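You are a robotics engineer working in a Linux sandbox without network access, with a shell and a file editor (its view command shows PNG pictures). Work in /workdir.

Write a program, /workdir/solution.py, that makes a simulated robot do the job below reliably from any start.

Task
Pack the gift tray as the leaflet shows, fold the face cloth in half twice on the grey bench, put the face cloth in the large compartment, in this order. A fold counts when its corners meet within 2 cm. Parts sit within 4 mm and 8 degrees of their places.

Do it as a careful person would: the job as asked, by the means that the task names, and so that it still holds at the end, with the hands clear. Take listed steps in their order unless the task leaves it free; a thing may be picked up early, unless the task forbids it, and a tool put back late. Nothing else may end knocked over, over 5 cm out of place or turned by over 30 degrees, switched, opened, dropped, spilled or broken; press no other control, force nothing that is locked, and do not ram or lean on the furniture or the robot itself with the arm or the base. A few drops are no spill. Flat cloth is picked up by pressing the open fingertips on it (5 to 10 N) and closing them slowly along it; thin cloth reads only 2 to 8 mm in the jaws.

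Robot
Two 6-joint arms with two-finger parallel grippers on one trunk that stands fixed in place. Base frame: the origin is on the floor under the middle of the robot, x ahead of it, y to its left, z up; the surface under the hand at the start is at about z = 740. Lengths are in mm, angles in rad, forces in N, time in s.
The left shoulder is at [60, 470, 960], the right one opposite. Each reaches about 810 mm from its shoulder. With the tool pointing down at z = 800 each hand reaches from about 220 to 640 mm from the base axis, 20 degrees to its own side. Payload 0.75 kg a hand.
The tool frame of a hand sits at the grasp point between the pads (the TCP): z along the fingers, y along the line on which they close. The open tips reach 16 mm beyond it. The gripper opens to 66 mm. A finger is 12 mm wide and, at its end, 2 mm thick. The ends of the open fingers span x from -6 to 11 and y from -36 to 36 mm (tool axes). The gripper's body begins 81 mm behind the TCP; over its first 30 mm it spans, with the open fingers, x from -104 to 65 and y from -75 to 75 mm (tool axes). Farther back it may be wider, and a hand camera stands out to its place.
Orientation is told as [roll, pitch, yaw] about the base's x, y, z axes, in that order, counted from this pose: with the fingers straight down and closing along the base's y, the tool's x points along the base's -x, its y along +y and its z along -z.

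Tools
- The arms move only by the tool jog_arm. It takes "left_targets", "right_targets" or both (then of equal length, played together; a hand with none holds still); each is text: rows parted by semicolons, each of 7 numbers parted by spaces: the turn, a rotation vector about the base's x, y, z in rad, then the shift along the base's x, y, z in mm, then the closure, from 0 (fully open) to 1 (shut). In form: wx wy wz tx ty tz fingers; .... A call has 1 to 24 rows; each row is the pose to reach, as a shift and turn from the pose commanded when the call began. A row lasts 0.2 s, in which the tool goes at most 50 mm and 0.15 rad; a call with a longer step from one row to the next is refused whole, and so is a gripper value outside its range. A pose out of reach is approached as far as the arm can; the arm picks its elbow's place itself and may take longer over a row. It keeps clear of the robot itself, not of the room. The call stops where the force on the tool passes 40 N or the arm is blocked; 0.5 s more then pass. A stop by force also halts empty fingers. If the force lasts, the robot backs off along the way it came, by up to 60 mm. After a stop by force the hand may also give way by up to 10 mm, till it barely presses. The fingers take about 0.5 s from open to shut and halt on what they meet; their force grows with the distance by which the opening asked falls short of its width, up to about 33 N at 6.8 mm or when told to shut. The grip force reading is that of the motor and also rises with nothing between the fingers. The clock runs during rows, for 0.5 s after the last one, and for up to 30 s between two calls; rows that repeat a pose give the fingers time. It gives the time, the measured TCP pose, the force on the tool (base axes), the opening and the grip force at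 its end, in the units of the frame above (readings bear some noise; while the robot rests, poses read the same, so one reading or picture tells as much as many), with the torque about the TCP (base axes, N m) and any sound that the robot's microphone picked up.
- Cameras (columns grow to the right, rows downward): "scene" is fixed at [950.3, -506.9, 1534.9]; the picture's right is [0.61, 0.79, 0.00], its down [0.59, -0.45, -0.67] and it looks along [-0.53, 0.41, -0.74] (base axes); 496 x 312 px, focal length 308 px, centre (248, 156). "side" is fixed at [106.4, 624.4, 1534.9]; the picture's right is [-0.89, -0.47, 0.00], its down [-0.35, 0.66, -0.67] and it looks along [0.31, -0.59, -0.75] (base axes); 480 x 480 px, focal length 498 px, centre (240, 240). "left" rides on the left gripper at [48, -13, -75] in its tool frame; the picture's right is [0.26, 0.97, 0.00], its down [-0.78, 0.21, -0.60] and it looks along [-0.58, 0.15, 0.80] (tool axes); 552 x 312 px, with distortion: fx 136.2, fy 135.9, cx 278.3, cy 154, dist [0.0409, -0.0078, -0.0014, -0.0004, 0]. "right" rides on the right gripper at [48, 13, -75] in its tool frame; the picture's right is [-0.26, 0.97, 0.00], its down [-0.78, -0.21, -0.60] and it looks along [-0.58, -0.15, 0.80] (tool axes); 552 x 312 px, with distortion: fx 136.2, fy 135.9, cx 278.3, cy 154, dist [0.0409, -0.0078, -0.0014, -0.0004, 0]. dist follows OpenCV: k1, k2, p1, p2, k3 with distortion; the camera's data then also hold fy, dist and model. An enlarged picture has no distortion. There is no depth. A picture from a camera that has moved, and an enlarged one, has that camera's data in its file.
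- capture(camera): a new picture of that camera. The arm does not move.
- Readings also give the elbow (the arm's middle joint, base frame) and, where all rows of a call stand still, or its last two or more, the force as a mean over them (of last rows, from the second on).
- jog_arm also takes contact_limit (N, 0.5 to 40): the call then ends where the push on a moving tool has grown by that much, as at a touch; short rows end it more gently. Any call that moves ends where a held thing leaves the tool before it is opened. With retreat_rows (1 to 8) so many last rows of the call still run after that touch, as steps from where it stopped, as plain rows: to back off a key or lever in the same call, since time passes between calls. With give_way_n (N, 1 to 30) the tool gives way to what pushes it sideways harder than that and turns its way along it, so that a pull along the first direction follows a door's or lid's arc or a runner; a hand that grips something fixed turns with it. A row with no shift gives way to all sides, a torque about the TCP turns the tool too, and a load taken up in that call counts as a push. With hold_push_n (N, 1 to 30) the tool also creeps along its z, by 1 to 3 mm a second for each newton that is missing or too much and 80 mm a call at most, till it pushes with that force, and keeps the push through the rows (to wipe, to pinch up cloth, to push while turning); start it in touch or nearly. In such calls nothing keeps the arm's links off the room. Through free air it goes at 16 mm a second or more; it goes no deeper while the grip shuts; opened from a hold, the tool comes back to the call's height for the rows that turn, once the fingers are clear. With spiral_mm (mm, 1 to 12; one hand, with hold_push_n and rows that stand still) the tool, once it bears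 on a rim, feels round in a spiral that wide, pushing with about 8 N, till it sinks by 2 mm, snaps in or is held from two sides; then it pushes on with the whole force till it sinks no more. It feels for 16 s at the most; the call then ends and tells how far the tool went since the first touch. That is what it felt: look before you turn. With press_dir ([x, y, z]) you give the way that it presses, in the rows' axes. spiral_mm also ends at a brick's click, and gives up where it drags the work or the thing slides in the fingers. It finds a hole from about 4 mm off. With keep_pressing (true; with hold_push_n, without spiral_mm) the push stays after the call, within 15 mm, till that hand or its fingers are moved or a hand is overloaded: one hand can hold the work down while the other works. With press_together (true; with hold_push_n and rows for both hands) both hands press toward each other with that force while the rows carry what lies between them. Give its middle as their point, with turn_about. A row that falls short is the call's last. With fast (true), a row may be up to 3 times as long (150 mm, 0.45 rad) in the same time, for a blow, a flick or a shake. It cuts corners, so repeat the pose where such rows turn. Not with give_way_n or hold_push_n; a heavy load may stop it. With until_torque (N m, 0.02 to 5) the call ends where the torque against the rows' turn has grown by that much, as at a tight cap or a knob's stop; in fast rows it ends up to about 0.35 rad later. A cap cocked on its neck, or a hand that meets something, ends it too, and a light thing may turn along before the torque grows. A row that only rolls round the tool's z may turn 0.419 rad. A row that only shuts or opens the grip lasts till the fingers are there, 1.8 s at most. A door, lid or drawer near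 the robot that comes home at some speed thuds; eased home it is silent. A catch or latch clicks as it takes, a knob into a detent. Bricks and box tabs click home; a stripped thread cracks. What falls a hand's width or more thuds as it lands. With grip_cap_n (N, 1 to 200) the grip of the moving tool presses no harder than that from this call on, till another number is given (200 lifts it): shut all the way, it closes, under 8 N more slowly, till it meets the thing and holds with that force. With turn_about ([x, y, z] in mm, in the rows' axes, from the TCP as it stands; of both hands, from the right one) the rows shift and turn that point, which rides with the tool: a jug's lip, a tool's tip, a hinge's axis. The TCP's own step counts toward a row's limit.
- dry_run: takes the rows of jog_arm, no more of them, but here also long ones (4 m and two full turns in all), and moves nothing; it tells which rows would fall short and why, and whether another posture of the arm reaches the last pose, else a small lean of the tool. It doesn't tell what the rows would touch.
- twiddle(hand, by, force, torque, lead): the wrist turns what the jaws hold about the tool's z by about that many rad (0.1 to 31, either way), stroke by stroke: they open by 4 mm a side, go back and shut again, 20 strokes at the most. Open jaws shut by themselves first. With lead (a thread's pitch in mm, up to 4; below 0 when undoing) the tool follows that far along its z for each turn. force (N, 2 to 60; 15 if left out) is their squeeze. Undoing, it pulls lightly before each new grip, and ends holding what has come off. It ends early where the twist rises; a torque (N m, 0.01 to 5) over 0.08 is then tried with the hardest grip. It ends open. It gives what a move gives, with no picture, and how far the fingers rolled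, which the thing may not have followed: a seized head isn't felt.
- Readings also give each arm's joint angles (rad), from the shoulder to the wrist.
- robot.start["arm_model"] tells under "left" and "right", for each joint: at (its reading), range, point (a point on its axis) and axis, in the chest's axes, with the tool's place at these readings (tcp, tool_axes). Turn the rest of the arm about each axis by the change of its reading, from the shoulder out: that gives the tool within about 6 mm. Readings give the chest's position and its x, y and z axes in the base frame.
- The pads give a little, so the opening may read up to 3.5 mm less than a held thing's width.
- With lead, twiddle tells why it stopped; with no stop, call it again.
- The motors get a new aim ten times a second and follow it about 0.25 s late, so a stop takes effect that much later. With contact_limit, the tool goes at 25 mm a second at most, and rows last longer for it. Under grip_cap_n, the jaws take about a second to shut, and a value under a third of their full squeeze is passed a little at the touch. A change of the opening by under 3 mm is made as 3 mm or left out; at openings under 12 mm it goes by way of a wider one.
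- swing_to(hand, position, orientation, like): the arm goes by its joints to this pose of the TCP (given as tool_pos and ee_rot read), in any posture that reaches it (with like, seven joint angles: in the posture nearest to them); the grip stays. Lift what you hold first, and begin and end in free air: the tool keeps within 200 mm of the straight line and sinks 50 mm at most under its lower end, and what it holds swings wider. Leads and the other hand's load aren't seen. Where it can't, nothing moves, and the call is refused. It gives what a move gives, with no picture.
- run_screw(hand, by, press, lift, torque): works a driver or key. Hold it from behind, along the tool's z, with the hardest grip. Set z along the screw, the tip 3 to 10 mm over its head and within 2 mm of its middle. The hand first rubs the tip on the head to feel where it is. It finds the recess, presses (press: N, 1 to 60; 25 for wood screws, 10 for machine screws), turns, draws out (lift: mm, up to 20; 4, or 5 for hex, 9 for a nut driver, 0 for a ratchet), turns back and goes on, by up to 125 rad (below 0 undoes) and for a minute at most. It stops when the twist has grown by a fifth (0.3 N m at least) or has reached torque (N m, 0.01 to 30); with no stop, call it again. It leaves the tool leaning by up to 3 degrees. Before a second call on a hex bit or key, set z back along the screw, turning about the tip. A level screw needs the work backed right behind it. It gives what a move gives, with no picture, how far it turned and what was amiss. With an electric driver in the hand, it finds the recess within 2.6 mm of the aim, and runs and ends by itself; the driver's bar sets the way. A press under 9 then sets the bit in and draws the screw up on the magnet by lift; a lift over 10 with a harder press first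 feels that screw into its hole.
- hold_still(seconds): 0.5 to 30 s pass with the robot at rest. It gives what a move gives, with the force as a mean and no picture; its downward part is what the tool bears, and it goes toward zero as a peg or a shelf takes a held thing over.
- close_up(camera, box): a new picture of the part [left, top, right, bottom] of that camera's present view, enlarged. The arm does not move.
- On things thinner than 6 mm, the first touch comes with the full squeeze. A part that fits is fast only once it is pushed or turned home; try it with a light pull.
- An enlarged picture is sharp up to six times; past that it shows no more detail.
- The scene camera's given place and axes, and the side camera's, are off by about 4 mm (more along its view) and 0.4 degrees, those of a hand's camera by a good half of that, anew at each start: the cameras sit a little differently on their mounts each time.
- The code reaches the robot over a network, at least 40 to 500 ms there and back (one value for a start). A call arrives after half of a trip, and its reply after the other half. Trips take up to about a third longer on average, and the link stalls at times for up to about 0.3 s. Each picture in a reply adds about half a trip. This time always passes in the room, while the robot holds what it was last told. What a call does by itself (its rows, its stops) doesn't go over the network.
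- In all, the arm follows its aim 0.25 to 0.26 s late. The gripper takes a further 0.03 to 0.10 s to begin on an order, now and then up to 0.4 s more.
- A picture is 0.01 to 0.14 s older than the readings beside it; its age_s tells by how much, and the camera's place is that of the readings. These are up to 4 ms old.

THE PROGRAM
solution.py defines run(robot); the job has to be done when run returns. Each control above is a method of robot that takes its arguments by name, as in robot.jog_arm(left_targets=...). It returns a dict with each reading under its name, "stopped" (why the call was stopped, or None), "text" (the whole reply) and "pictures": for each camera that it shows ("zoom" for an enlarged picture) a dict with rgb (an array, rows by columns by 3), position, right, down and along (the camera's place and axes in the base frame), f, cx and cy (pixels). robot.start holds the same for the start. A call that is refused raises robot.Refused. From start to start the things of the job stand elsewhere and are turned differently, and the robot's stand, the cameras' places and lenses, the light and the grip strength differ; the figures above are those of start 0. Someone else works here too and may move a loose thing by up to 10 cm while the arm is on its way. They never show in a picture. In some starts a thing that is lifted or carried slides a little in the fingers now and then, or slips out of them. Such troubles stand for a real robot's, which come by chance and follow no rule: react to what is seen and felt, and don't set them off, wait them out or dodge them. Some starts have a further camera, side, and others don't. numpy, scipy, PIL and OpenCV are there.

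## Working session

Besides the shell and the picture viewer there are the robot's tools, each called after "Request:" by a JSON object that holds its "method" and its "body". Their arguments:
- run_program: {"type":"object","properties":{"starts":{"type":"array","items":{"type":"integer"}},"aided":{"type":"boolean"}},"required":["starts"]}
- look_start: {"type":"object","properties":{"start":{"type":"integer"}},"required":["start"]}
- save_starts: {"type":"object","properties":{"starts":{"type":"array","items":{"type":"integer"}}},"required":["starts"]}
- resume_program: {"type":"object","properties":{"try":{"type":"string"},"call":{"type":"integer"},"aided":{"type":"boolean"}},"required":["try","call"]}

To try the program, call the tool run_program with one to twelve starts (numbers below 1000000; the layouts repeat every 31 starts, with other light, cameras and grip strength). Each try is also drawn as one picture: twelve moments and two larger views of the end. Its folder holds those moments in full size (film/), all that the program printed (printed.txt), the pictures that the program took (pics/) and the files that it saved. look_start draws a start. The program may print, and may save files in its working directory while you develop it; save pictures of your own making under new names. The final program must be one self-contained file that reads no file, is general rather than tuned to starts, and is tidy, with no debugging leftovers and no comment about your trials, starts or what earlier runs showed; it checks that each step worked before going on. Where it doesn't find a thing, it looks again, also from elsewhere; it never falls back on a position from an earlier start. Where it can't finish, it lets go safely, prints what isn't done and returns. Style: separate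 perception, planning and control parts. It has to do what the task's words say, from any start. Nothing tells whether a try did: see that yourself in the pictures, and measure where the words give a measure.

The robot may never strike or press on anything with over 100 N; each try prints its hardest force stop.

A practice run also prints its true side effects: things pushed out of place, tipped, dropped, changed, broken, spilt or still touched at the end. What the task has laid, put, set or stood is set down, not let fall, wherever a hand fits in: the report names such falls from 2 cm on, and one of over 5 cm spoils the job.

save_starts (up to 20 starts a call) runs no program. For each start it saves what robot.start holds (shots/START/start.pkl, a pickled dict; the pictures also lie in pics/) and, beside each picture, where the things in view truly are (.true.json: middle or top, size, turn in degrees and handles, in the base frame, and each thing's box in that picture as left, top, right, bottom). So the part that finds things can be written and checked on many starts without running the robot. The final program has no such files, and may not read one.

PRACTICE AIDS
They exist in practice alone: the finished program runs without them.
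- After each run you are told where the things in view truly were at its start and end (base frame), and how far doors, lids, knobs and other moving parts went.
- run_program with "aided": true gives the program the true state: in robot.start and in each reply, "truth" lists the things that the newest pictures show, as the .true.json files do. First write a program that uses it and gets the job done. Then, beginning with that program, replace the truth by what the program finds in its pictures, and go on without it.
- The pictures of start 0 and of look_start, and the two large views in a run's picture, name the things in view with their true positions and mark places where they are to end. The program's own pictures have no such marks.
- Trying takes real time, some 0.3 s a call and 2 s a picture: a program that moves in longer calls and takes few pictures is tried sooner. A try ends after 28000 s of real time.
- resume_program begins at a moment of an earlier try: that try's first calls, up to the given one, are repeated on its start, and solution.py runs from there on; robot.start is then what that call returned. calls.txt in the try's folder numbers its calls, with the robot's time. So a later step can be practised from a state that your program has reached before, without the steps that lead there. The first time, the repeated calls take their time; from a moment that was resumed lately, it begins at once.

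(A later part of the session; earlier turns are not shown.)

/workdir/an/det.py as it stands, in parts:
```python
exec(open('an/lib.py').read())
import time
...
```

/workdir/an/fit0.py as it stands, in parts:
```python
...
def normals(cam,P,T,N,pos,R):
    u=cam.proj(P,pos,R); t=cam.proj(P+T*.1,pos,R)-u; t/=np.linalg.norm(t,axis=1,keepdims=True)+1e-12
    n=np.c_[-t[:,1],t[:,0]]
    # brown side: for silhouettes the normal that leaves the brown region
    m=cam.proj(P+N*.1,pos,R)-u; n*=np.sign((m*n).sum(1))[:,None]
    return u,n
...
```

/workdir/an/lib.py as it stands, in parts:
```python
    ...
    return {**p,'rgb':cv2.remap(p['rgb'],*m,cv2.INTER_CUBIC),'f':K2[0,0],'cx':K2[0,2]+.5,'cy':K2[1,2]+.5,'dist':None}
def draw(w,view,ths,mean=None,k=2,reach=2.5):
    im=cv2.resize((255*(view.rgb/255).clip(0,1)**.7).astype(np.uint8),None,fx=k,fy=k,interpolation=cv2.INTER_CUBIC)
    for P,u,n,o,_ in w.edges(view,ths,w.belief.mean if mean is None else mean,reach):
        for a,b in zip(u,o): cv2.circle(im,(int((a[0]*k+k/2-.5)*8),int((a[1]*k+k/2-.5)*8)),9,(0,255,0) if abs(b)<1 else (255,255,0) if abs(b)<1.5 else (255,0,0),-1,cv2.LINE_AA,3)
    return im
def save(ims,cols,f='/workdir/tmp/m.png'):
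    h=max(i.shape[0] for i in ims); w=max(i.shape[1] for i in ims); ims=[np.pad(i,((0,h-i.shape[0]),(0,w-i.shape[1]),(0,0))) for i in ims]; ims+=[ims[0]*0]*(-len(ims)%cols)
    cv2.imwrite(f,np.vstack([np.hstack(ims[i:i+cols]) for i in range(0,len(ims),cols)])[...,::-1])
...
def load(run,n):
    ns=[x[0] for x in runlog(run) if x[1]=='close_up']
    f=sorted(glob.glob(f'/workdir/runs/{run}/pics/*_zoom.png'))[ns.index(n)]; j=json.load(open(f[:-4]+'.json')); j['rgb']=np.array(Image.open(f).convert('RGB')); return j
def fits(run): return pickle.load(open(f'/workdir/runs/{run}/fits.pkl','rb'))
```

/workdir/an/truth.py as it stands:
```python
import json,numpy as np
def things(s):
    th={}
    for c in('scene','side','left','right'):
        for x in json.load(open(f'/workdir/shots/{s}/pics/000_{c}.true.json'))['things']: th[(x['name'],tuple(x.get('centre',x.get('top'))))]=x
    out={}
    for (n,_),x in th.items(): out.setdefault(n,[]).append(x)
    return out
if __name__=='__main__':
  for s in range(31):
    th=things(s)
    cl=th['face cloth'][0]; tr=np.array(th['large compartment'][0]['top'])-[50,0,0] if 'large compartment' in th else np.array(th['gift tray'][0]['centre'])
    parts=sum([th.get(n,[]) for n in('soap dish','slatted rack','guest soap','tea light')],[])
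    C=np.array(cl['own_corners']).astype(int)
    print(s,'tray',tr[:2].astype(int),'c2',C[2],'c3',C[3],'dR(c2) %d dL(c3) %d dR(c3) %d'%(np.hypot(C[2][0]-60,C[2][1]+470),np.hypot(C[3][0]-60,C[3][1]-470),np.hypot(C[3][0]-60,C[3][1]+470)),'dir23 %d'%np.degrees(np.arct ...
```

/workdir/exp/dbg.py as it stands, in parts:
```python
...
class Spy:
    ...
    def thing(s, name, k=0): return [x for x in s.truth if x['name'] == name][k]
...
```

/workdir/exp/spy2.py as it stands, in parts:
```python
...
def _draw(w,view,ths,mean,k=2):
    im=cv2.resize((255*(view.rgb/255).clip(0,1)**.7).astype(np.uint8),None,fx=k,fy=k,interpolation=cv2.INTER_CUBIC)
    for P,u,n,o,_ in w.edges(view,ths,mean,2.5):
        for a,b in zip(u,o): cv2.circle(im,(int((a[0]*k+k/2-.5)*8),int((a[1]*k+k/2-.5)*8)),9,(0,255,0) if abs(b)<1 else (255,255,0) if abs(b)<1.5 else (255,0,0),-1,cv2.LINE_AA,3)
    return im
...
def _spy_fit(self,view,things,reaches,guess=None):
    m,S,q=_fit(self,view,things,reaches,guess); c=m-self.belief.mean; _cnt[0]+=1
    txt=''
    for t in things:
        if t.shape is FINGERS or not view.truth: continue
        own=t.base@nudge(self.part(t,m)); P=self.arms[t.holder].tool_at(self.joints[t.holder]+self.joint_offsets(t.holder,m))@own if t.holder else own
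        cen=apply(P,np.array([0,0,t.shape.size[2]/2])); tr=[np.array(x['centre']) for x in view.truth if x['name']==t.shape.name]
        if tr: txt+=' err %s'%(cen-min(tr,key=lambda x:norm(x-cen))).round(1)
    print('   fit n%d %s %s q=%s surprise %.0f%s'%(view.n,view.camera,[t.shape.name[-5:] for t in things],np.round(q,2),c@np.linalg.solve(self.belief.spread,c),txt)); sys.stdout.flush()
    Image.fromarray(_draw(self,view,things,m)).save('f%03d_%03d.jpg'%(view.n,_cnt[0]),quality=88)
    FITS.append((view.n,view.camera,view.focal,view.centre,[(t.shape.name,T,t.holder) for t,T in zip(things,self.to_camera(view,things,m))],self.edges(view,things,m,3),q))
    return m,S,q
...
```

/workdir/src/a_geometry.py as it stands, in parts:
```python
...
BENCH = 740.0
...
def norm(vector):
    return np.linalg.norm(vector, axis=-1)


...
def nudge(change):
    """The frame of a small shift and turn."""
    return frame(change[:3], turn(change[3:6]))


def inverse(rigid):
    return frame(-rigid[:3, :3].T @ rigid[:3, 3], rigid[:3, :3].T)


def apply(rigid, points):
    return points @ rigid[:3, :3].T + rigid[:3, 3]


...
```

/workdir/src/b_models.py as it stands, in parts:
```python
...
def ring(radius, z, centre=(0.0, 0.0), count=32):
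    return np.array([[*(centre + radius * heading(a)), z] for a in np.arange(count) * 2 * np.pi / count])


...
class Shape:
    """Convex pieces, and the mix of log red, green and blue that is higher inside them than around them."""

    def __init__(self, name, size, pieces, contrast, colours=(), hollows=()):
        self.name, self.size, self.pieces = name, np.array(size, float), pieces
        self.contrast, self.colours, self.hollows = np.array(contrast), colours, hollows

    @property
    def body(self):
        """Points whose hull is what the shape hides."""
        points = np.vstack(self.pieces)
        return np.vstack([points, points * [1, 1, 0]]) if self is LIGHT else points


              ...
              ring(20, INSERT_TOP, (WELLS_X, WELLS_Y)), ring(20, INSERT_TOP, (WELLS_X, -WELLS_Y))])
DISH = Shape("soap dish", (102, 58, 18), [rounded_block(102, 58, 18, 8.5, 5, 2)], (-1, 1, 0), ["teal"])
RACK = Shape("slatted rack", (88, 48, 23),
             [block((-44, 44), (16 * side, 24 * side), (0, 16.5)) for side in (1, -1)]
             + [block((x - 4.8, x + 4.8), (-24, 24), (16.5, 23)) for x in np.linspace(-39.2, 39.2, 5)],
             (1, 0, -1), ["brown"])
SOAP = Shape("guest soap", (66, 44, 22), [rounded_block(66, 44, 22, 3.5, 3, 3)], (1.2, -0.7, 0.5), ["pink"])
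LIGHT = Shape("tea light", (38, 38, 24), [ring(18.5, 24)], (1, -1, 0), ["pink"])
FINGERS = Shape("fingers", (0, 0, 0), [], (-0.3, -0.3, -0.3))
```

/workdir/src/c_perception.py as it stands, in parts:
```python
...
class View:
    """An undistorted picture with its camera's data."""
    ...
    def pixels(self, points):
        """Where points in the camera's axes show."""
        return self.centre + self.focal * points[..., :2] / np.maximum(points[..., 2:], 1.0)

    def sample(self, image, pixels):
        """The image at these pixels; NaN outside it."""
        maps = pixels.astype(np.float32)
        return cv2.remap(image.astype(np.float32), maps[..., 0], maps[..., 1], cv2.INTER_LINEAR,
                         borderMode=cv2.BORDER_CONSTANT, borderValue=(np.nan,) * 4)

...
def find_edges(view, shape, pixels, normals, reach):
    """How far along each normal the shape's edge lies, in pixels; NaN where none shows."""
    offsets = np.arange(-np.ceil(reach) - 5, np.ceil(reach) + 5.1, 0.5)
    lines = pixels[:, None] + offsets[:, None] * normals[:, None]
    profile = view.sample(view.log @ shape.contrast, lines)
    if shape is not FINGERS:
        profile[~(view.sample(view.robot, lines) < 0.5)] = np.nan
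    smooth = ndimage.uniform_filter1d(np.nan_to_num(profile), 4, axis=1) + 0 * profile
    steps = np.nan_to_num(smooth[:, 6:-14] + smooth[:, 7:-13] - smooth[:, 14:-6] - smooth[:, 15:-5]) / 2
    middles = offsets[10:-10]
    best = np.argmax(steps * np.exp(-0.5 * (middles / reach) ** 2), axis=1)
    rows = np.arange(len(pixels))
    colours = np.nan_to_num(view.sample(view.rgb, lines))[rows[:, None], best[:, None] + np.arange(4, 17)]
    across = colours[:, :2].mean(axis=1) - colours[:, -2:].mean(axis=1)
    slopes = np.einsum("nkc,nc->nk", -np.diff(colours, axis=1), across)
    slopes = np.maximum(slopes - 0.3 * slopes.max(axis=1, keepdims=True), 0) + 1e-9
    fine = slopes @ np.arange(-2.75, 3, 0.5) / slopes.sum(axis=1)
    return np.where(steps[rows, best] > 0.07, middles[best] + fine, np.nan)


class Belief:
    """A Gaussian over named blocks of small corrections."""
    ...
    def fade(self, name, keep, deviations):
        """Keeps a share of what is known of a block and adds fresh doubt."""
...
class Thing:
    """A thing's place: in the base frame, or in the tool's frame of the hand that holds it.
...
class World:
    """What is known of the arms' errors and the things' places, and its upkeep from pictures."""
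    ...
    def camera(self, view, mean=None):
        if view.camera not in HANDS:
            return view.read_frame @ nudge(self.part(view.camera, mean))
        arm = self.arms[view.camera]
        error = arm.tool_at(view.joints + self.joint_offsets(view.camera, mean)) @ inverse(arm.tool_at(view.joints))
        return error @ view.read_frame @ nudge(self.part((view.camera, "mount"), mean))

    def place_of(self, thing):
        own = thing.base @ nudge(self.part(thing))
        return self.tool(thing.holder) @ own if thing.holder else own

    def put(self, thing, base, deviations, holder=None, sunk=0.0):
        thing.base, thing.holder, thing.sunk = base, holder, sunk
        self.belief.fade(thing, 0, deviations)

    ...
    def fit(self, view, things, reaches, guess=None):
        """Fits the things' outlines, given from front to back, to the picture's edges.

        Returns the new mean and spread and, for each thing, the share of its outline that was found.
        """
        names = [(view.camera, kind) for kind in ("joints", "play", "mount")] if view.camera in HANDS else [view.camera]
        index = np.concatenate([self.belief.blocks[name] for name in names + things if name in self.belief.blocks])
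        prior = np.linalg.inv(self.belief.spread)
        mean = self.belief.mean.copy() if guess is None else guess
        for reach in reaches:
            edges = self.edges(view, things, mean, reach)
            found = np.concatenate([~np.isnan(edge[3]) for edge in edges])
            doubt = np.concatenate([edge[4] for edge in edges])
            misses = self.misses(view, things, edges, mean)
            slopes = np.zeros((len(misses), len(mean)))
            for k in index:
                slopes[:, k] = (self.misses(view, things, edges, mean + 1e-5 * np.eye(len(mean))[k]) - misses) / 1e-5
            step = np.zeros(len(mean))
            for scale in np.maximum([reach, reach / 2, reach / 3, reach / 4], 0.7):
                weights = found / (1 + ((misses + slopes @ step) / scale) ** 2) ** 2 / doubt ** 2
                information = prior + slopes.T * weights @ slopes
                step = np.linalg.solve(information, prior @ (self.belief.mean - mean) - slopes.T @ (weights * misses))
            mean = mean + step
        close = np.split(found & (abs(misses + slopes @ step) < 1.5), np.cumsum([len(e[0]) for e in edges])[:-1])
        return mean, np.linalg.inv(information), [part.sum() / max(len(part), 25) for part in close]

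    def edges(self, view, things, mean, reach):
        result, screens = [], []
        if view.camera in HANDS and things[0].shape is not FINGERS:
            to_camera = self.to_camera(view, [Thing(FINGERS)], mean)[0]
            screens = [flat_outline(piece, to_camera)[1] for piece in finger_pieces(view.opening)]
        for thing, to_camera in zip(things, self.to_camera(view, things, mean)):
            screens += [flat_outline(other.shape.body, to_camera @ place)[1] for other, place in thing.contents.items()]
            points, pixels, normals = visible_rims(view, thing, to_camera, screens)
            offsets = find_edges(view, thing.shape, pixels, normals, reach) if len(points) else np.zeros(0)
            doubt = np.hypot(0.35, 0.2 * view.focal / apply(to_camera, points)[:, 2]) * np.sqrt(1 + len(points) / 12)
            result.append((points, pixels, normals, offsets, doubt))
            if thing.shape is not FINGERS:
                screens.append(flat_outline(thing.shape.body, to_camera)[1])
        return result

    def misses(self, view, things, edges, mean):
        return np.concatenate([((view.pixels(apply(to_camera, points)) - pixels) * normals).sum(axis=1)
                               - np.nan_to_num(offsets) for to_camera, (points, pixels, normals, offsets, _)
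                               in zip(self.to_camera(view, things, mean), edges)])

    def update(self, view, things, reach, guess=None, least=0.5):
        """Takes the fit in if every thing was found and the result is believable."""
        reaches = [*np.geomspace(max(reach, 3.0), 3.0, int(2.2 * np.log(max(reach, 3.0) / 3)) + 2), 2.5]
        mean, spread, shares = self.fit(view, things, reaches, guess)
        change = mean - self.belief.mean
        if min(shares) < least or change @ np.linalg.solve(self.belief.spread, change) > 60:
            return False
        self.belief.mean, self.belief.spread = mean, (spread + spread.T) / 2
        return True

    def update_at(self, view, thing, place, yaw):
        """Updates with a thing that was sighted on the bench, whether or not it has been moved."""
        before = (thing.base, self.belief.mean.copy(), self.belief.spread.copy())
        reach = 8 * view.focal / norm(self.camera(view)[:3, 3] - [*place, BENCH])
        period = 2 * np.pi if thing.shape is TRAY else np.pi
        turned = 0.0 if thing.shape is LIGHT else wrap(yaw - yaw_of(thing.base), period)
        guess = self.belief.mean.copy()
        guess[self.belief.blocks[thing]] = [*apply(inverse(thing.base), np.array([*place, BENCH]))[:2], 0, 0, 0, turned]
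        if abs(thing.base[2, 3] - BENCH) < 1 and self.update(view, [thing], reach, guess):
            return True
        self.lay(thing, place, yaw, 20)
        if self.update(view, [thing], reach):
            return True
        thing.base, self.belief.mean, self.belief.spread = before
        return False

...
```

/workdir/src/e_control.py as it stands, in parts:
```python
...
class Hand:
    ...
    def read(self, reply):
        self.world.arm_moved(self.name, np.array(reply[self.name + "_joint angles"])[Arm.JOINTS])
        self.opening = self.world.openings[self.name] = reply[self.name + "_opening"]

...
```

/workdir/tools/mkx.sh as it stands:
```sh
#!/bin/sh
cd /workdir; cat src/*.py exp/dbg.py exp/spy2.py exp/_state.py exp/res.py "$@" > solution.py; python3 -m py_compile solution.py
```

View /workdir/tmp/m.png

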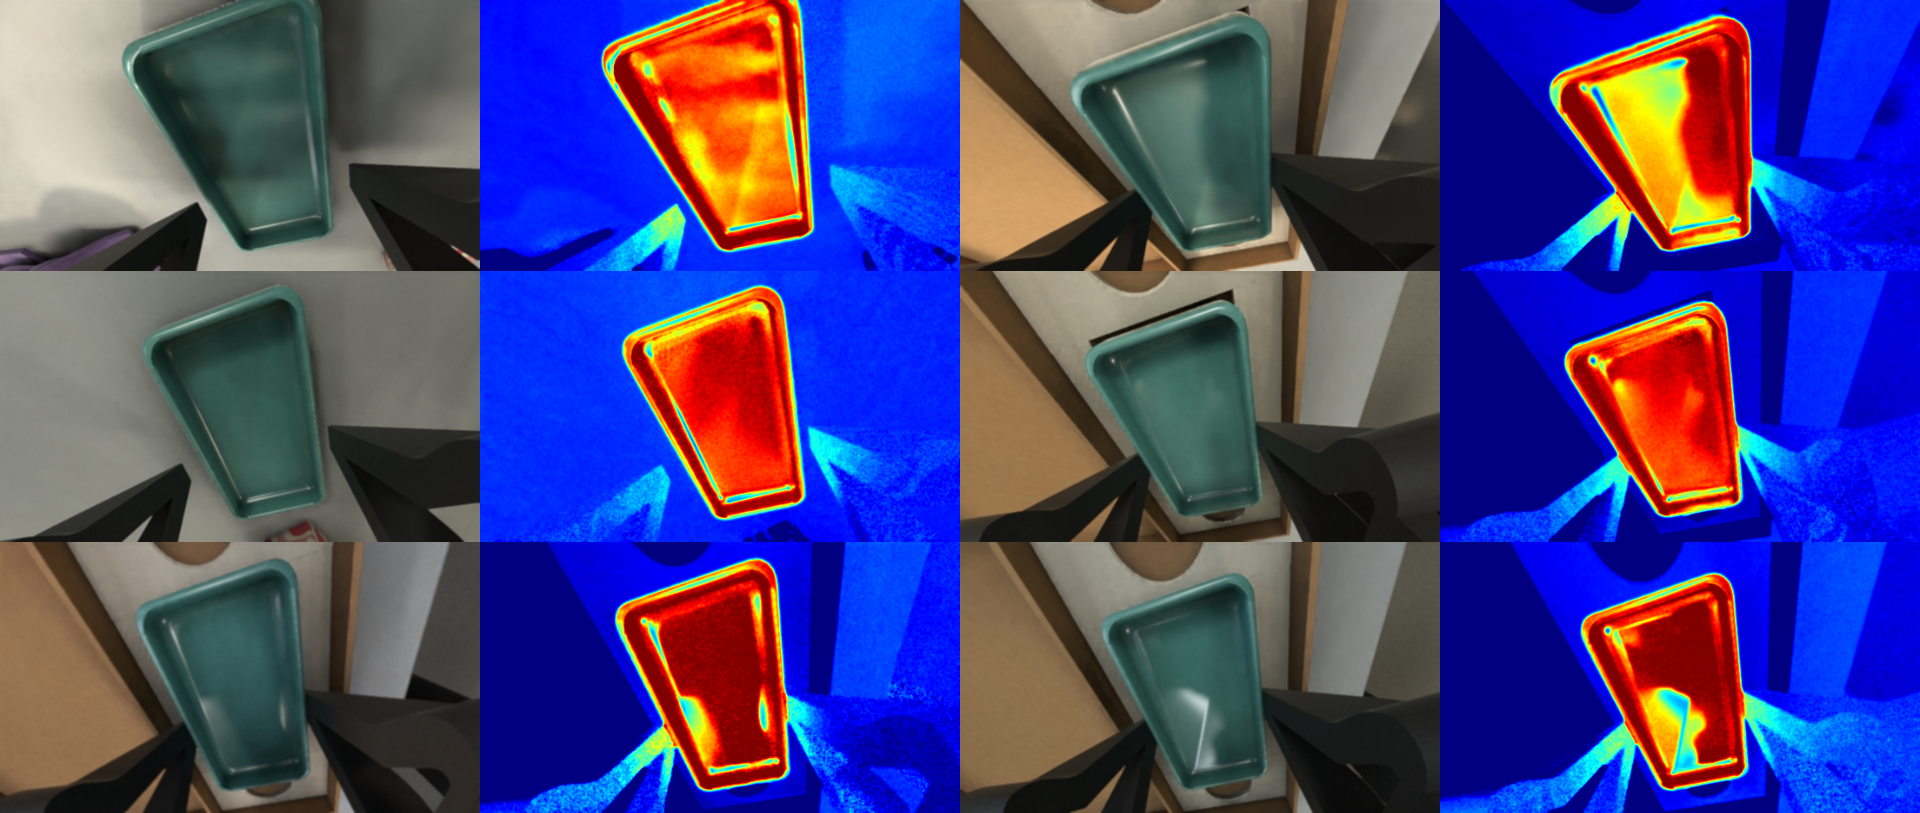

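```bash
cd /workdir && grep -h "soap'\]" runs/018_*/out.txt | awk '{print $6}' | tr '\n' ' '; cat > an/con.py <<'E'
from lib import *
ims=[]
for run,n,sh in (('018_start1',99,SOAP),('018_start1',112,SOAP),('010_start15',117,SOAP),('018_start1',133,SOAP),('018_start1',183,LIGHT),('018_start1',189,LIGHT),('018_start1',168,LIGHT),('018_start1',88,RACK)):
    v=View('right',load(run,n)); c=(v.log-v.white)@sh.contrast
    ims+=[v.rgb.astype(np.uint8),cv2.applyColorMap(((c+.3)/1.*255).clip(0,255).astype(np.uint8),cv2.COLORMAP_JET)[...,::-1]]
    print(v.rgb.shape,v.white)
save([cv2.resize(i,(480,271)) for i in ims],4)
E
cd an; python3 con.py
```

```text
q=[0.73] q=[0.92] q=[0.96] q=[0.73] q=[0.34] q=[0.36] q=[0.36] q=[0.92] q=[0.97] q=[0.85] q=[0.84] q=[0.82] q=[0.94] q=[0.93] q=[0.96] q=[0.83] q=[0.9] q=[0.77] q=[0.74] q=[0.92] q=[0.96] q=[0.76] q=[0.9] q=[0.92] q=[0.93] q=[0.92] q=[0.95] q=[0.57] q=[0.51] q=[0.94] q=[0.92] q=[0.86] q=[0.84] q=[0.56] q=[0.67] q=[0.73] (315, 552, 3) [4.98 4.92 4.83]
(315, 552, 3) [4.99 4.94 4.85]
(315, 552, 3) [4.91 4.89 4.87]
(315, 552, 3) [4.97 4.97 4.9 ]
(315, 552, 3) [4.99 5.   4.93]
(315, 552, 3) [5.07 5.08 5.02]
(315, 552, 3) [4.9  4.91 4.84]
(315, 552, 3) [5.08 5.08 5.01]
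```

View /workdir/tmp/m.png

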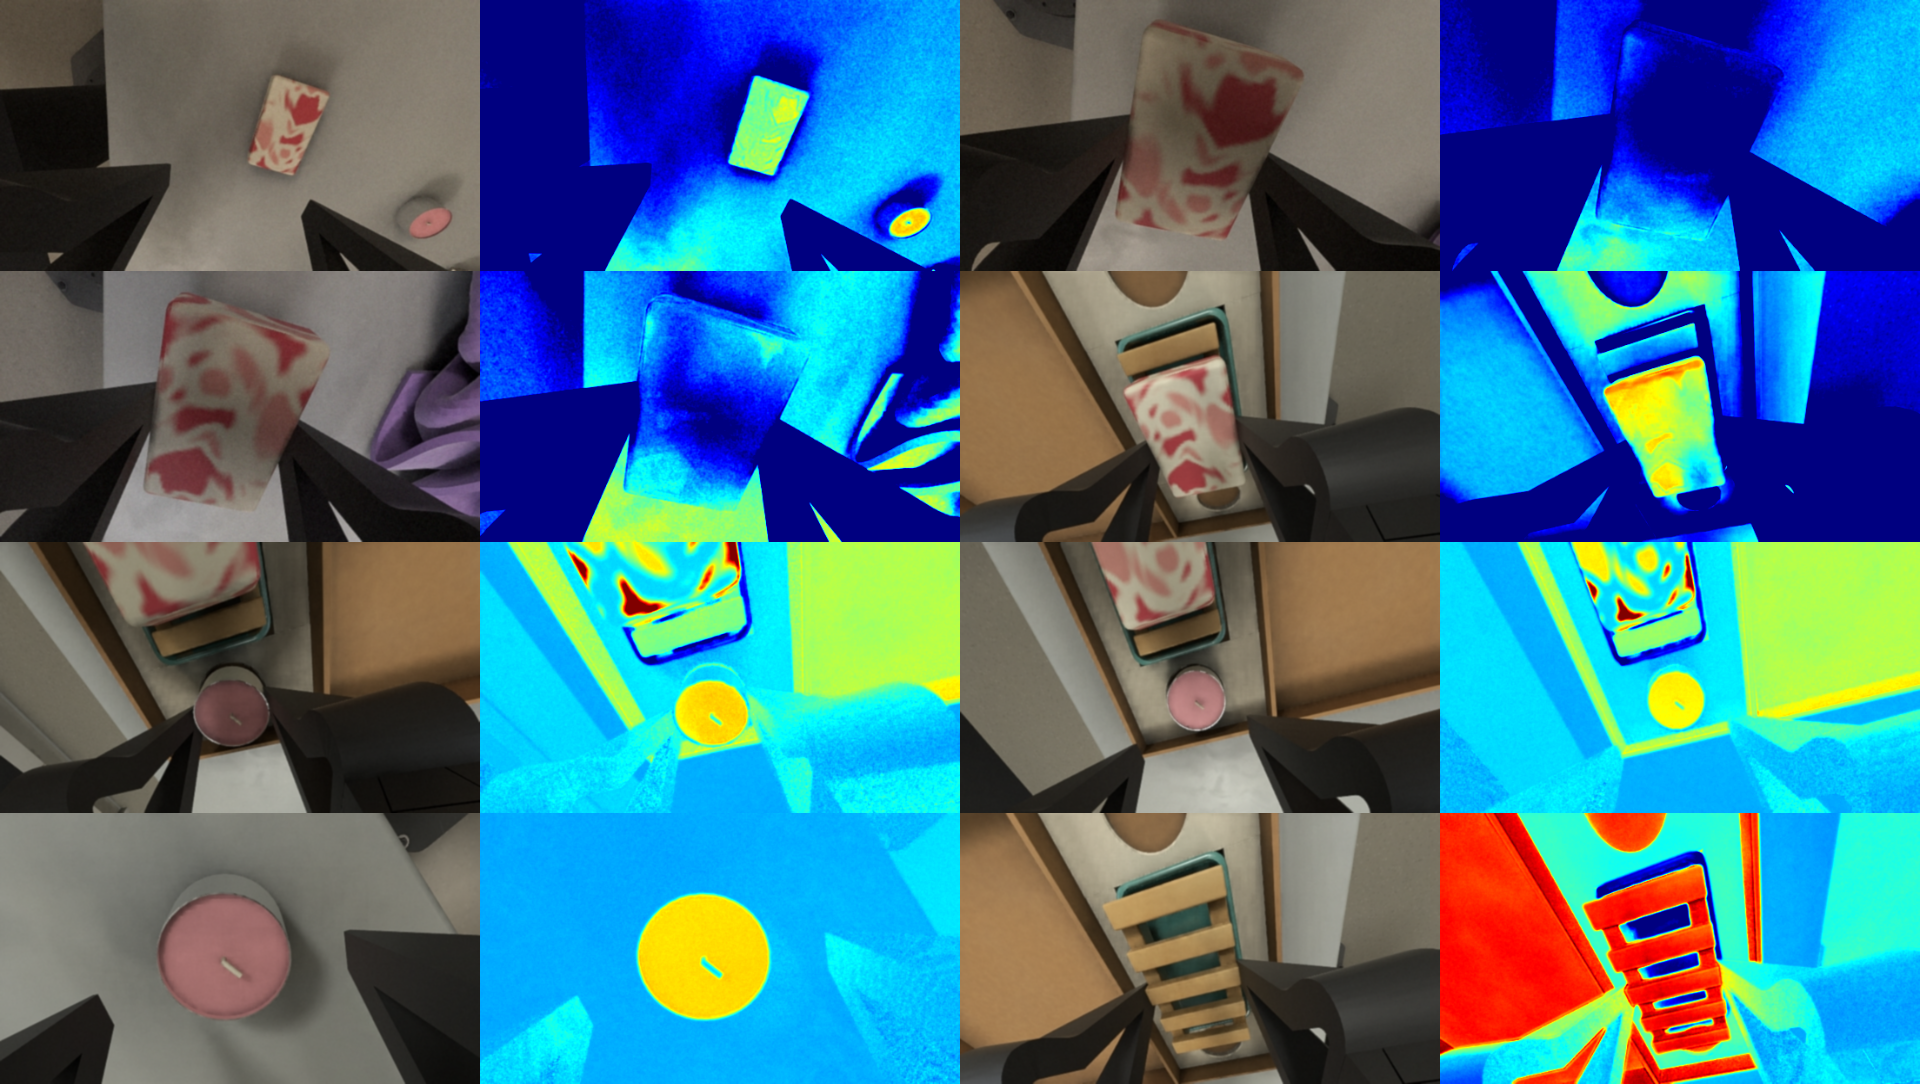

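```bash
cd /workdir && head -24 runs/018_start11/out.txt; python3 - <<'E'
import pickle
L=pickle.load(open('runs/018_start23/log.pkl','rb'))
for n,name,k,r in L[99:104]:
    print(n,name,str(k)[:400]); print('   ',r.get('right_tool_pos'),r.get('right_ee_rot'),r.get('right_joint angles'),r.get('right_wrist_force'),r.get('right_opening'))
print(L[102][3]['text'][:600])
L=pickle.load(open('runs/018_start14/log.pkl','rb'))
last=None
for n,name,k,r in L:
    t=[x for x in r.get('truth') or [] if x['name']=='gift tray']
    if t and t[0]['centre']!=last: last=t[0]['centre']; print(n,last)
E
```

```text
   fit n1 left ['ngers'] q=[0.99] surprise 0
   fit n2 right ['ngers'] q=[0.96] surprise 1
   fit n9 right [' tray'] q=[0.99] surprise 0 err [1.4 3.6 0. ]
   fit n11 right [' tray'] q=[0.99] surprise 1 err [ 1.7  3.6 -0. ]
   fit n21 left [' dish'] q=[0.79] surprise 1 err [27.8  4.5  0. ]
  line [ 84.61  -7.95 -63.75   0.03   0.08  -0.  ]
   fit n26 left [' dish'] q=[0.39] surprise 16 err [17.3  7.8 -0. ]
   fit n27 left [' dish'] q=[0.46] surprise 1 err [29.   4.2 -0. ]
   fit n27 left [' dish'] q=[0.44] surprise 51 err [110.9   5.2  -0.1]
   fit n27 left [' dish'] q=[0.46] surprise 11 err [20.2 13.1  0. ]
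   fit n27 left [' dish'] q=[0.19] surprise 0 err [-8.5 23.   0. ]
LOST soap dish [688.03 163.71 773.91   0.01   0.76   0.02] 66.0
   fit n31 left [' dish'] q=[0.94] surprise 2 err [ 3.4  6.1 -0. ]
   fit n36 left [' dish'] q=[0.8] surprise 4 err [13.4  5.5  0. ]
  line [ 75.31  -5.13 -54.45   0.01   0.05   0.  ]
   fit n39 left [' dish'] q=[0.51] surprise 6 err [15.3  4.1  0. ]
  line [ 1.29 -1.05  4.27 -0.    0.05  0.  ]
   fit n42 left [' dish'] q=[0.58] surprise 1 err [15.3  3.9  0. ]
  line [ 0.79 -0.9  -0.71 -0.   -0.   -0.02]
  down left soap dish [ 2.49 -1.96 -0.85  0.    0.   -0.02]
  shut [ 0.2  -0.95 -1.    0.   -0.01 -0.02] 57.8
   fit n49 left [' dish'] q=[0.54] surprise 2 err [15.   5.5  0.4]
   fit n51 left [' dish'] q=[0.56] surprise 1 err [11.1 -2.9 -1.6]
relay [ 344.9 -154.   740. ] [-3.56  4.08 -0.5   0.   -0.01  0.01]
100 jog_arm {'right_targets': '0.0007 0.0001 0.0004 -0.0572 0.1327 -5.9610 1.0000;0.0014 0.0002 0.0009 -0.1187 0.2662 -11.9233 1.0000;0.0021 0.0002 0.0013 -0.1845 0.4001 -17.8865 1.0000'}
    [335.7, -447.6, 783.6] [-0.022, 0.014, 1.58] [0.093, 0.206, 0.0, 2.403, -0.033, 0.511, -1.457] [-2.5, -0.2, 16.2] 46.8
101 jog_arm {'right_targets': '0.0053 0.0079 -0.0087 -1.8976 0.9988 -2.3518 1.0000'}
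    [335.7, -447.5, 783.1] [-0.026, 0.012, 1.578] [0.093, 0.206, 0.0, 2.403, -0.03, 0.506, -1.461] [-0.5, -1.2, 19.6] 46.8
102 jog_arm {'right_targets': '-0.0111 0.0245 -0.0067 -4.9133 -2.2357 -0.0225 1.0000'}
    [335.4, -447.4, 783.1] [-0.024, 0.017, 1.574] [0.096, 0.208, 0.0, 2.403, -0.04, 0.508, -1.445] [1.6, 2.6, 14.9] 46.8
103 jog_arm {'right_targets': '0.0000 0.0000 0.0000 0.0000 0.0000 0.0000 0.6869;0.0000 0.0000 0.0000 0.0000 0.0000 0.0000 0.3737;0.0000 0.0000 0.0000 0.0000 0.0000 0.0000 0.0606'}
    [335.5, -447.4, 783.3] [-0.024, 0.016, 1.574] [0.096, 0.206, 0.0, 2.403, -0.038, 0.51, -1.447] [-2.2, -0.9, 5.5] 46.8
104 jog_arm {'right_targets': '-0.0005 -0.0157 -0.0014 4.1505 -0.0178 20.8515 0.0606;0.0016 -0.0154 -0.0020 3.5939 0.3505 36.4355 0.0606;-0.0003 -0.0156 -0.0036 2.6117 -0.1301 57.1890 0.0606;-0.0010 -0.0157 -0.0063 1.5464 -0.4065 77.8865 0.0606'}
    [320.7, -450.3, 847.8] [-0.024, 0.024, 1.573] [0.096, -0.04, 0.0, 2.409, -0.038, 0.752, -1.45] [0.7, 0.0, -4.6] 61.9
t: 122.3
left_tool_pos: [301.1, 248.3, 1051.0]
left_ee_rot: [0.017, -0.159, 0.009]
left_wrist_force: [1.9, -0.5, -0.2]
left_mean force: [1.78, -1.89, -0.25]
left_wrist_torque: [-0.02, 0.02, -0.01]
left_opening: 62.2
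left_grasp_force: 0.0
left_joint angles: [0.822, -0.168, 0.0, 1.798, -0.129, 1.419, 0.845]
left_elbow: [66.0, 463.8, 1266.0]
right_tool_pos: [335.5, -447.4, 783.3]
right_ee_rot: [-0.024, 0.016, 1.574]
right_wrist_force: [-2.2, -0.9, 5.5]
right_mean force: [-2.5, 0.17, 5.54]
right_wrist_torque: [-0.13, 0.01, 0.03]
right_opening: 46.8
right_grasp_force: 31.1
right_joint angles: [0.09
1 [477.0, -302.0, 754.0]
158 [470.0, -302.0, 754.0]
159 [466.0, -303.0, 754.0]
267 [467.0, -302.0, 754.0]
318 [467.0, -301.0, 754.0]
```

```bash
cd /workdir && python3 - <<'E'
def sub(f,a,b,n=1):
    s=open(f).read(); assert s.count(a)==1,(f,a,s.count(a))
    open(f,'w').write(s.replace(a,b))
f='src/b_models.py'
sub(f,'''    """Convex pieces, and the mix of log red, green and blue that is higher inside them than around them."""

    def __init__(self, name, size, pieces, contrast, colours=(), hollows=()):
        self.name, self.size, self.pieces = name, np.array(size, float), pieces
        self.contrast, self.colours, self.hollows = np.array(contrast), colours, hollows
''','''    """Convex pieces, and the mix of log red, green and blue that is higher inside them than around them.

    Steps of that mix outside its span come from shading or from other things.
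    """

    def __init__(self, name, size, pieces, contrast, colours=(), hollows=(), span=(-9, 9)):
        self.name, self.size, self.pieces = name, np.array(size, float), pieces
        self.contrast, self.span, self.colours, self.hollows = np.array(contrast), span, colours, hollows
''')
sub(f,'["teal"])','["teal"], span=(-0.02, 0.18))')
sub(f,'[ring(18.5, 24)]','[ring(18.9, 24)]')
f='src/c_perception.py'
sub(f,'''    """How far along each normal the shape's edge lies, in pixels; NaN where none shows."""
    offsets = np.arange(-np.ceil(reach) - 5, np.ceil(reach) + 5.1, 0.5)
    lines = pixels[:, None] + offsets[:, None] * normals[:, None]
    profile = view.sample(view.log @ shape.contrast, lines)
''','''    """How far along each normal the shape's edge lies, in pixels; NaN where none shows within reach."""
    offsets = np.arange(-np.ceil(reach.max()) - 5, np.ceil(reach.max()) + 5.1, 0.5)
    lines = pixels[:, None] + offsets[:, None] * normals[:, None]
    profile = view.sample(((view.log - view.white) @ shape.contrast).clip(*shape.span), lines)
''')
sub(f,'''    best = np.argmax(steps * np.exp(-0.5 * (middles / reach) ** 2), axis=1)
''','''    steps[abs(middles) > reach[:, None] + 0.5] = 0
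    best = np.argmax(steps * np.exp(-0.5 * (middles / reach[:, None]) ** 2), axis=1)
''')
sub(f,'''            doubt = np.concatenate([edge[4] for edge in edges])
''','''            doubt, wide = (np.concatenate([edge[k] for edge in edges]) for k in (4, 5))
''')
sub(f,'''            for scale in np.maximum([reach, reach / 2, reach / 3, reach / 4], 0.7):''','''            for scale in np.maximum([wide, wide / 2, wide / 3, wide / 4], 0.7):''')
sub(f,'''            offsets = find_edges(view, thing.shape, pixels, normals, reach) if len(points) else np.zeros(0)
            doubt = np.hypot(0.35, 0.2 * view.focal / apply(to_camera, points)[:, 2]) * np.sqrt(1 + len(points) / 12)
            result.append((points, pixels, normals, offsets, doubt))
''','''            scale = view.focal / apply(to_camera, points)[:, 2]
            wide = np.clip(reach * scale, 2.5, 45)
            offsets = find_edges(view, thing.shape, pixels, normals, wide) if len(points) else np.zeros(0)
            doubt = np.hypot(0.35, 0.2 * scale) * np.sqrt(1 + len(points) / 12)
            result.append((points, pixels, normals, offsets, doubt, wide))
''')
sub(f,'(points, pixels, normals, offsets, _)','(points, pixels, normals, offsets, *_)')
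sub(f,'''        """Takes the fit in if every thing was found and the result is believable."""
        reaches = [*np.geomspace(max(reach, 3.0), 3.0, int(2.2 * np.log(max(reach, 3.0) / 3)) + 2), 2.5]
''','''        """Takes the fit in if every thing was found within reach and the result is believable."""
        reaches = [reach, *np.geomspace(reach, 1.0, int(2 * np.log(reach)) + 2), 0.5]
''')
sub(f,'''        reach = 8 * view.focal / norm(self.camera(view)[:3, 3] - [*place, BENCH])
''','')
sub(f,'self.update(view, [thing], reach, guess)','self.update(view, [thing], 8, guess)')
sub(f,'''        if self.update(view, [thing], reach):''','''        if self.update(view, [thing], 8):''')
f='exp/dbg.py' if 'o,_ in w.edges' in open('exp/dbg.py').read() else 'exp/spy2.py'
sub(f,'for P,u,n,o,_ in w.edges(view,ths,mean,2.5)','for P,u,n,o,*_ in w.edges(view,ths,mean,.5)')
sub(f,'self.edges(view,things,m,3)','self.edges(view,things,m,1)')
sub('an/lib.py','for P,u,n,o,_ in','for P,u,n,o,*_ in'); sub('an/lib.py','reach=2.5','reach=.5')
E
cat > an/conv.py <<'E'
from lib import *
import time
def solo(v,shape,T,dev):
    w=World.__new__(World); w.belief=Belief(); w.belief.fade('scene',0,[1e-2]*3+[1e-5]*3); v.camera='scene'; v.read_frame=np.eye(4); t=Thing(shape); w.put(t,T,dev); return w,t
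rng=np.random.default_rng(0); ims=[]
sh={'dish':DISH,'rack':RACK,'soap':SOAP,'light':LIGHT}[sys.argv[1]]
for run in('018_start23','018_start1','018_start11','018_start14'):
    seen=set()
    for n,cam,f,c,ths,edges,q in fits(run):
        if len(ths)==1 and ths[0][0]==sh.name and n not in seen and q[0]>.35:
            seen.add(n); v=View(cam,load(run,n)); res=[]; qs=[]; t0=time.time()
            for k in range(6):
                T=ths[0][1]@nudge(rng.normal(size=6)*[2.5,1,1.5,.015,.03,.015]*(k>0))
                w,t=solo(v,sh,T,[8,8,8,.1,.1,.1]); m,S,q2=w.fit(v,[t],[5,5,3,1.7,1,.5]); w.belief.mean=m
                res.append((inverse(ths[0][1])@w.place_of(t))[:3,3]); qs.append(q2[0])
                if k==0 and q[0]<.86: ims.append(cv2.resize(draw(w,v,[t]),(640,365),interpolation=cv2.INTER_AREA))
            print(run,n,'q0 %.2f'%q[0],np.round(qs,2),np.median(res,0),np.ptp(res,axis=0),'%.2fs'%((time.time()-t0)/6))
save(ims[:12],3)
E
cd an; python3 conv.py dish
```

```text
018_start23 21 q0 0.93 [0.96 0.97 0.96 0.96 0.98 0.97] [-3.    0.5   1.31] [0.1  0.17 0.15] 0.02s
018_start23 25 q0 0.55 [0.92 0.92 0.92 0.92 0.92 0.93] [-3.19  1.02  3.08] [0.01 0.02 0.03] 0.02s
018_start23 27 q0 0.72 [0.88 0.88 0.88 0.88 0.88 0.88] [-2.68  0.79  2.86] [0.01 0.03 0.04] 0.02s
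018_start23 33 q0 0.78 [0.85 0.85 0.85 0.84 0.85 0.85] [-2.53  0.34  1.08] [0.01 0.02 0.05] 0.02s
018_start23 35 q0 0.82 [0.86 0.86 0.86 0.85 0.85 0.86] [-2.43  0.02  0.69] [0.01 0.02 0.02] 0.02s
018_start23 39 q0 0.82 [0.83 0.82 0.83 0.82 0.82 0.83] [-2.56 -0.23  0.84] [0.01 0.02 0.01] 0.02s
018_start23 42 q0 0.84 [0.84 0.84 0.84 0.84 0.84 0.84] [-2.61 -0.06  0.95] [0.03 0.11 0.04] 0.02s
018_start23 46 q0 0.88 [0.84 0.84 0.84 0.84 0.84 0.84] [-3.33  0.01  1.39] [0.02 0.03 0.03] 0.02s
018_start23 49 q0 0.80 [0.74 0.74 0.76 0.74 0.74 0.74] [-2.92 -0.45  1.19] [0.03 0.07 0.03] 0.02s
018_start1 21 q0 0.93 [0.94 0.94 0.96 0.95 0.94 0.94] [0.03 1.08 1.91] [0.1  0.15 0.17] 0.01s
018_start1 24 q0 0.66 [0.99 0.99 0.99 0.99 0.99 0.99] [-0.34  0.99  2.51] [0.02 0.03 0.06] 0.02s
018_start1 28 q0 0.79 [1.   0.99 1.   1.   1.   1.  ] [-0.25  1.23  2.55] [0.02 0.03 0.1 ] 0.02s
018_start1 34 q0 0.78 [0.96 0.96 0.96 0.96 0.96 0.96] [-0.03  0.54  1.2 ] [0.01 0.02 0.02] 0.02s
018_start1 36 q0 0.92 [0.88 0.88 0.88 0.88 0.88 0.88] [-0.04  0.23  0.34] [0.01 0.02 0.04] 0.02s
018_start1 40 q0 0.90 [0.9  0.89 0.89 0.89 0.89 0.89] [-0.02  0.33  0.48] [0.01 0.01 0.03] 0.02s
018_start1 43 q0 0.95 [0.88 0.88 0.89 0.89 0.89 0.89] [-0.01  0.25  0.41] [0.01 0.03 0.06] 0.02s
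018_start11 21 q0 0.79 [0.97 0.97 0.97 0.97 0.97 0.97] [-14.76   0.99   5.9 ] [0.14 0.04 0.11] 0.02s
018_start11 26 q0 0.39 [0.84 0.84 0.85 0.86 0.84 0.85] [-14.    -1.87   5.71] [0.56 0.02 0.07] 0.02s
018_start11 27 q0 0.46 [0.86 0.86 0.86 0.86 0.86 0.86] [-16.78   1.07   6.13] [0.49 0.03 0.07] 0.02s
018_start11 31 q0 0.94 [0.94 0.94 0.94 0.94 0.94 0.94] [ 0.45  0.01 -0.47] [0.07 0.06 0.14] 0.02s
018_start11 36 q0 0.80 [0.95 0.94 0.95 0.94 0.95 0.93] [-2.58  0.7   4.29] [0.34 0.06 0.25] 0.02s
018_start11 39 q0 0.51 [0.82 0.83 0.82 0.82 0.82 0.82] [-7.7   0.61  2.78] [0.02 0.   0.01] 0.02s
018_start11 42 q0 0.58 [0.85 0.85 0.85 0.85 0.85 0.85] [-7.81  0.51  2.6 ] [0.02 0.   0.01] 0.02s
018_start11 49 q0 0.54 [0.89 0.88 0.88 0.54 0.88 0.89] [-7.29 -0.55  0.81] [11.01  0.17  1.32] 0.02s
018_start11 51 q0 0.56 [0.64 0.65 0.64 0.64 0.65 0.64] [-6.78 -0.65  0.64] [0.03 0.02 0.02] 0.02s
018_start11 56 q0 0.70 [0.87 0.9  0.9  0.88 0.88 0.87] [-4.45  0.6   1.47] [0.41 0.06 0.3 ] 0.02s
018_start11 59 q0 0.96 [0.88 0.88 0.88 0.88 0.87 0.88] [ 2.11 -0.28  5.56] [0.06 0.11 0.28] 0.02s
018_start11 61 q0 0.72 [0.95 0.95 0.95 0.95 0.95 0.95] [ 0.83 -1.41  3.94] [0.04 0.09 0.06] 0.02s
018_start11 64 q0 0.87 [0.93 0.95 0.94 0.95 0.95 0.94] [ 1.4  -1.56  4.1 ] [0.04 0.03 0.04] 0.02s
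018_start11 67 q0 0.79 [0.94 0.94 0.96 0.96 0.94 0.95] [ 0.94 -1.32  3.88] [0.1  0.09 0.06] 0.02s
018_start11 72 q0 0.84 [0.88 0.88 0.88 0.88 0.88 0.88] [-0.12  0.42  0.99] [0.02 0.09 0.12] 0.02s
018_start11 74 q0 0.94 [0.88 0.89 0.88 0.89 0.88 0.89] [ 0.01 -0.06 -0.03] [0.   0.   0.01] 0.02s
018_start11 78 q0 0.92 [0.87 0.87 0.87 0.87 0.87 0.87] [-0.06  0.14  0.05] [0.01 0.02 0.01] 0.02s
018_start11 80 q0 0.88 [0.87 0.87 0.87 0.87 0.87 0.87] [-0.08  0.12  0.05] [0.01 0.02 0.02] 0.02s
018_start14 21 q0 0.92 [0.96 0.96 0.96 0.96 0.97 0.96] [-0.01 -0.05  0.39] [0.05 0.12 0.27] 0.02s
018_start14 25 q0 0.90 [0.96 0.96 0.96 0.96 0.96 0.96] [ 0.94 -0.38  3.49] [0.01 0.01 0.05] 0.02s
018_start14 29 q0 0.87 [0.95 0.96 0.95 0.95 0.96 0.95] [ 0.71 -0.23  3.08] [0.01 0.02 0.07] 0.02s
018_start14 35 q0 0.85 [0.89 0.89 0.89 0.89 0.89 0.89] [-0.16  0.09  2.18] [0.01 0.01 0.02] 0.02s
018_start14 37 q0 0.98 [0.97 0.97 0.98 0.98 0.98 0.96] [-0.05 -0.09  0.06] [0.02 0.06 0.05] 0.02s
018_start14 43 q0 0.88 [0.88 0.87 0.88 0.85 0.89 0.69] [-2.92 -0.69  5.5 ] [6.   1.14 4.21] 0.02s
018_start14 46 q0 0.97 [0.94 0.93 0.94 0.92 0.94 0.94] [1.21 0.02 2.06] [0.16 0.66 0.35] 0.02s
018_start14 50 q0 0.85 [0.95 0.95 0.94 0.94 0.94 0.95] [2.04 0.6  4.62] [0.02 0.06 0.07] 0.02s
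018_start14 54 q0 0.90 [0.99 0.99 0.99 0.98 0.98 0.99] [2.03 0.58 4.47] [0.02 0.03 0.03] 0.02s
018_start14 60 q0 0.92 [0.9 0.9 0.9 0.9 0.9 0.9] [-1.82 -0.54  2.64] [0.   0.02 0.02] 0.02s
018_start14 62 q0 0.84 [0.95 0.95 0.95 0.95 0.95 0.95] [-1.77 -0.09  0.8 ] [0.   0.   0.02] 0.02s
018_start14 66 q0 0.89 [0.89 0.89 0.89 0.88 0.89 0.89] [-1.73 -0.1   0.83] [0.01 0.05 0.04] 0.02s
018_start14 69 q0 0.89 [0.9  0.89 0.89 0.9  0.9  0.89] [-1.69 -0.07  0.85] [0.01 0.03 0.05] 0.02s
018_start14 72 q0 0.87 [0.9 0.9 0.9 0.9 0.9 0.9] [-1.71 -0.04  0.74] [0.02 0.02 0.03] 0.02s
018_start14 74 q0 0.88 [0.88 0.88 0.88 0.88 0.88 0.88] [-1.74 -0.19  1.  ] [0.02 0.02 0.03] 0.02s
```

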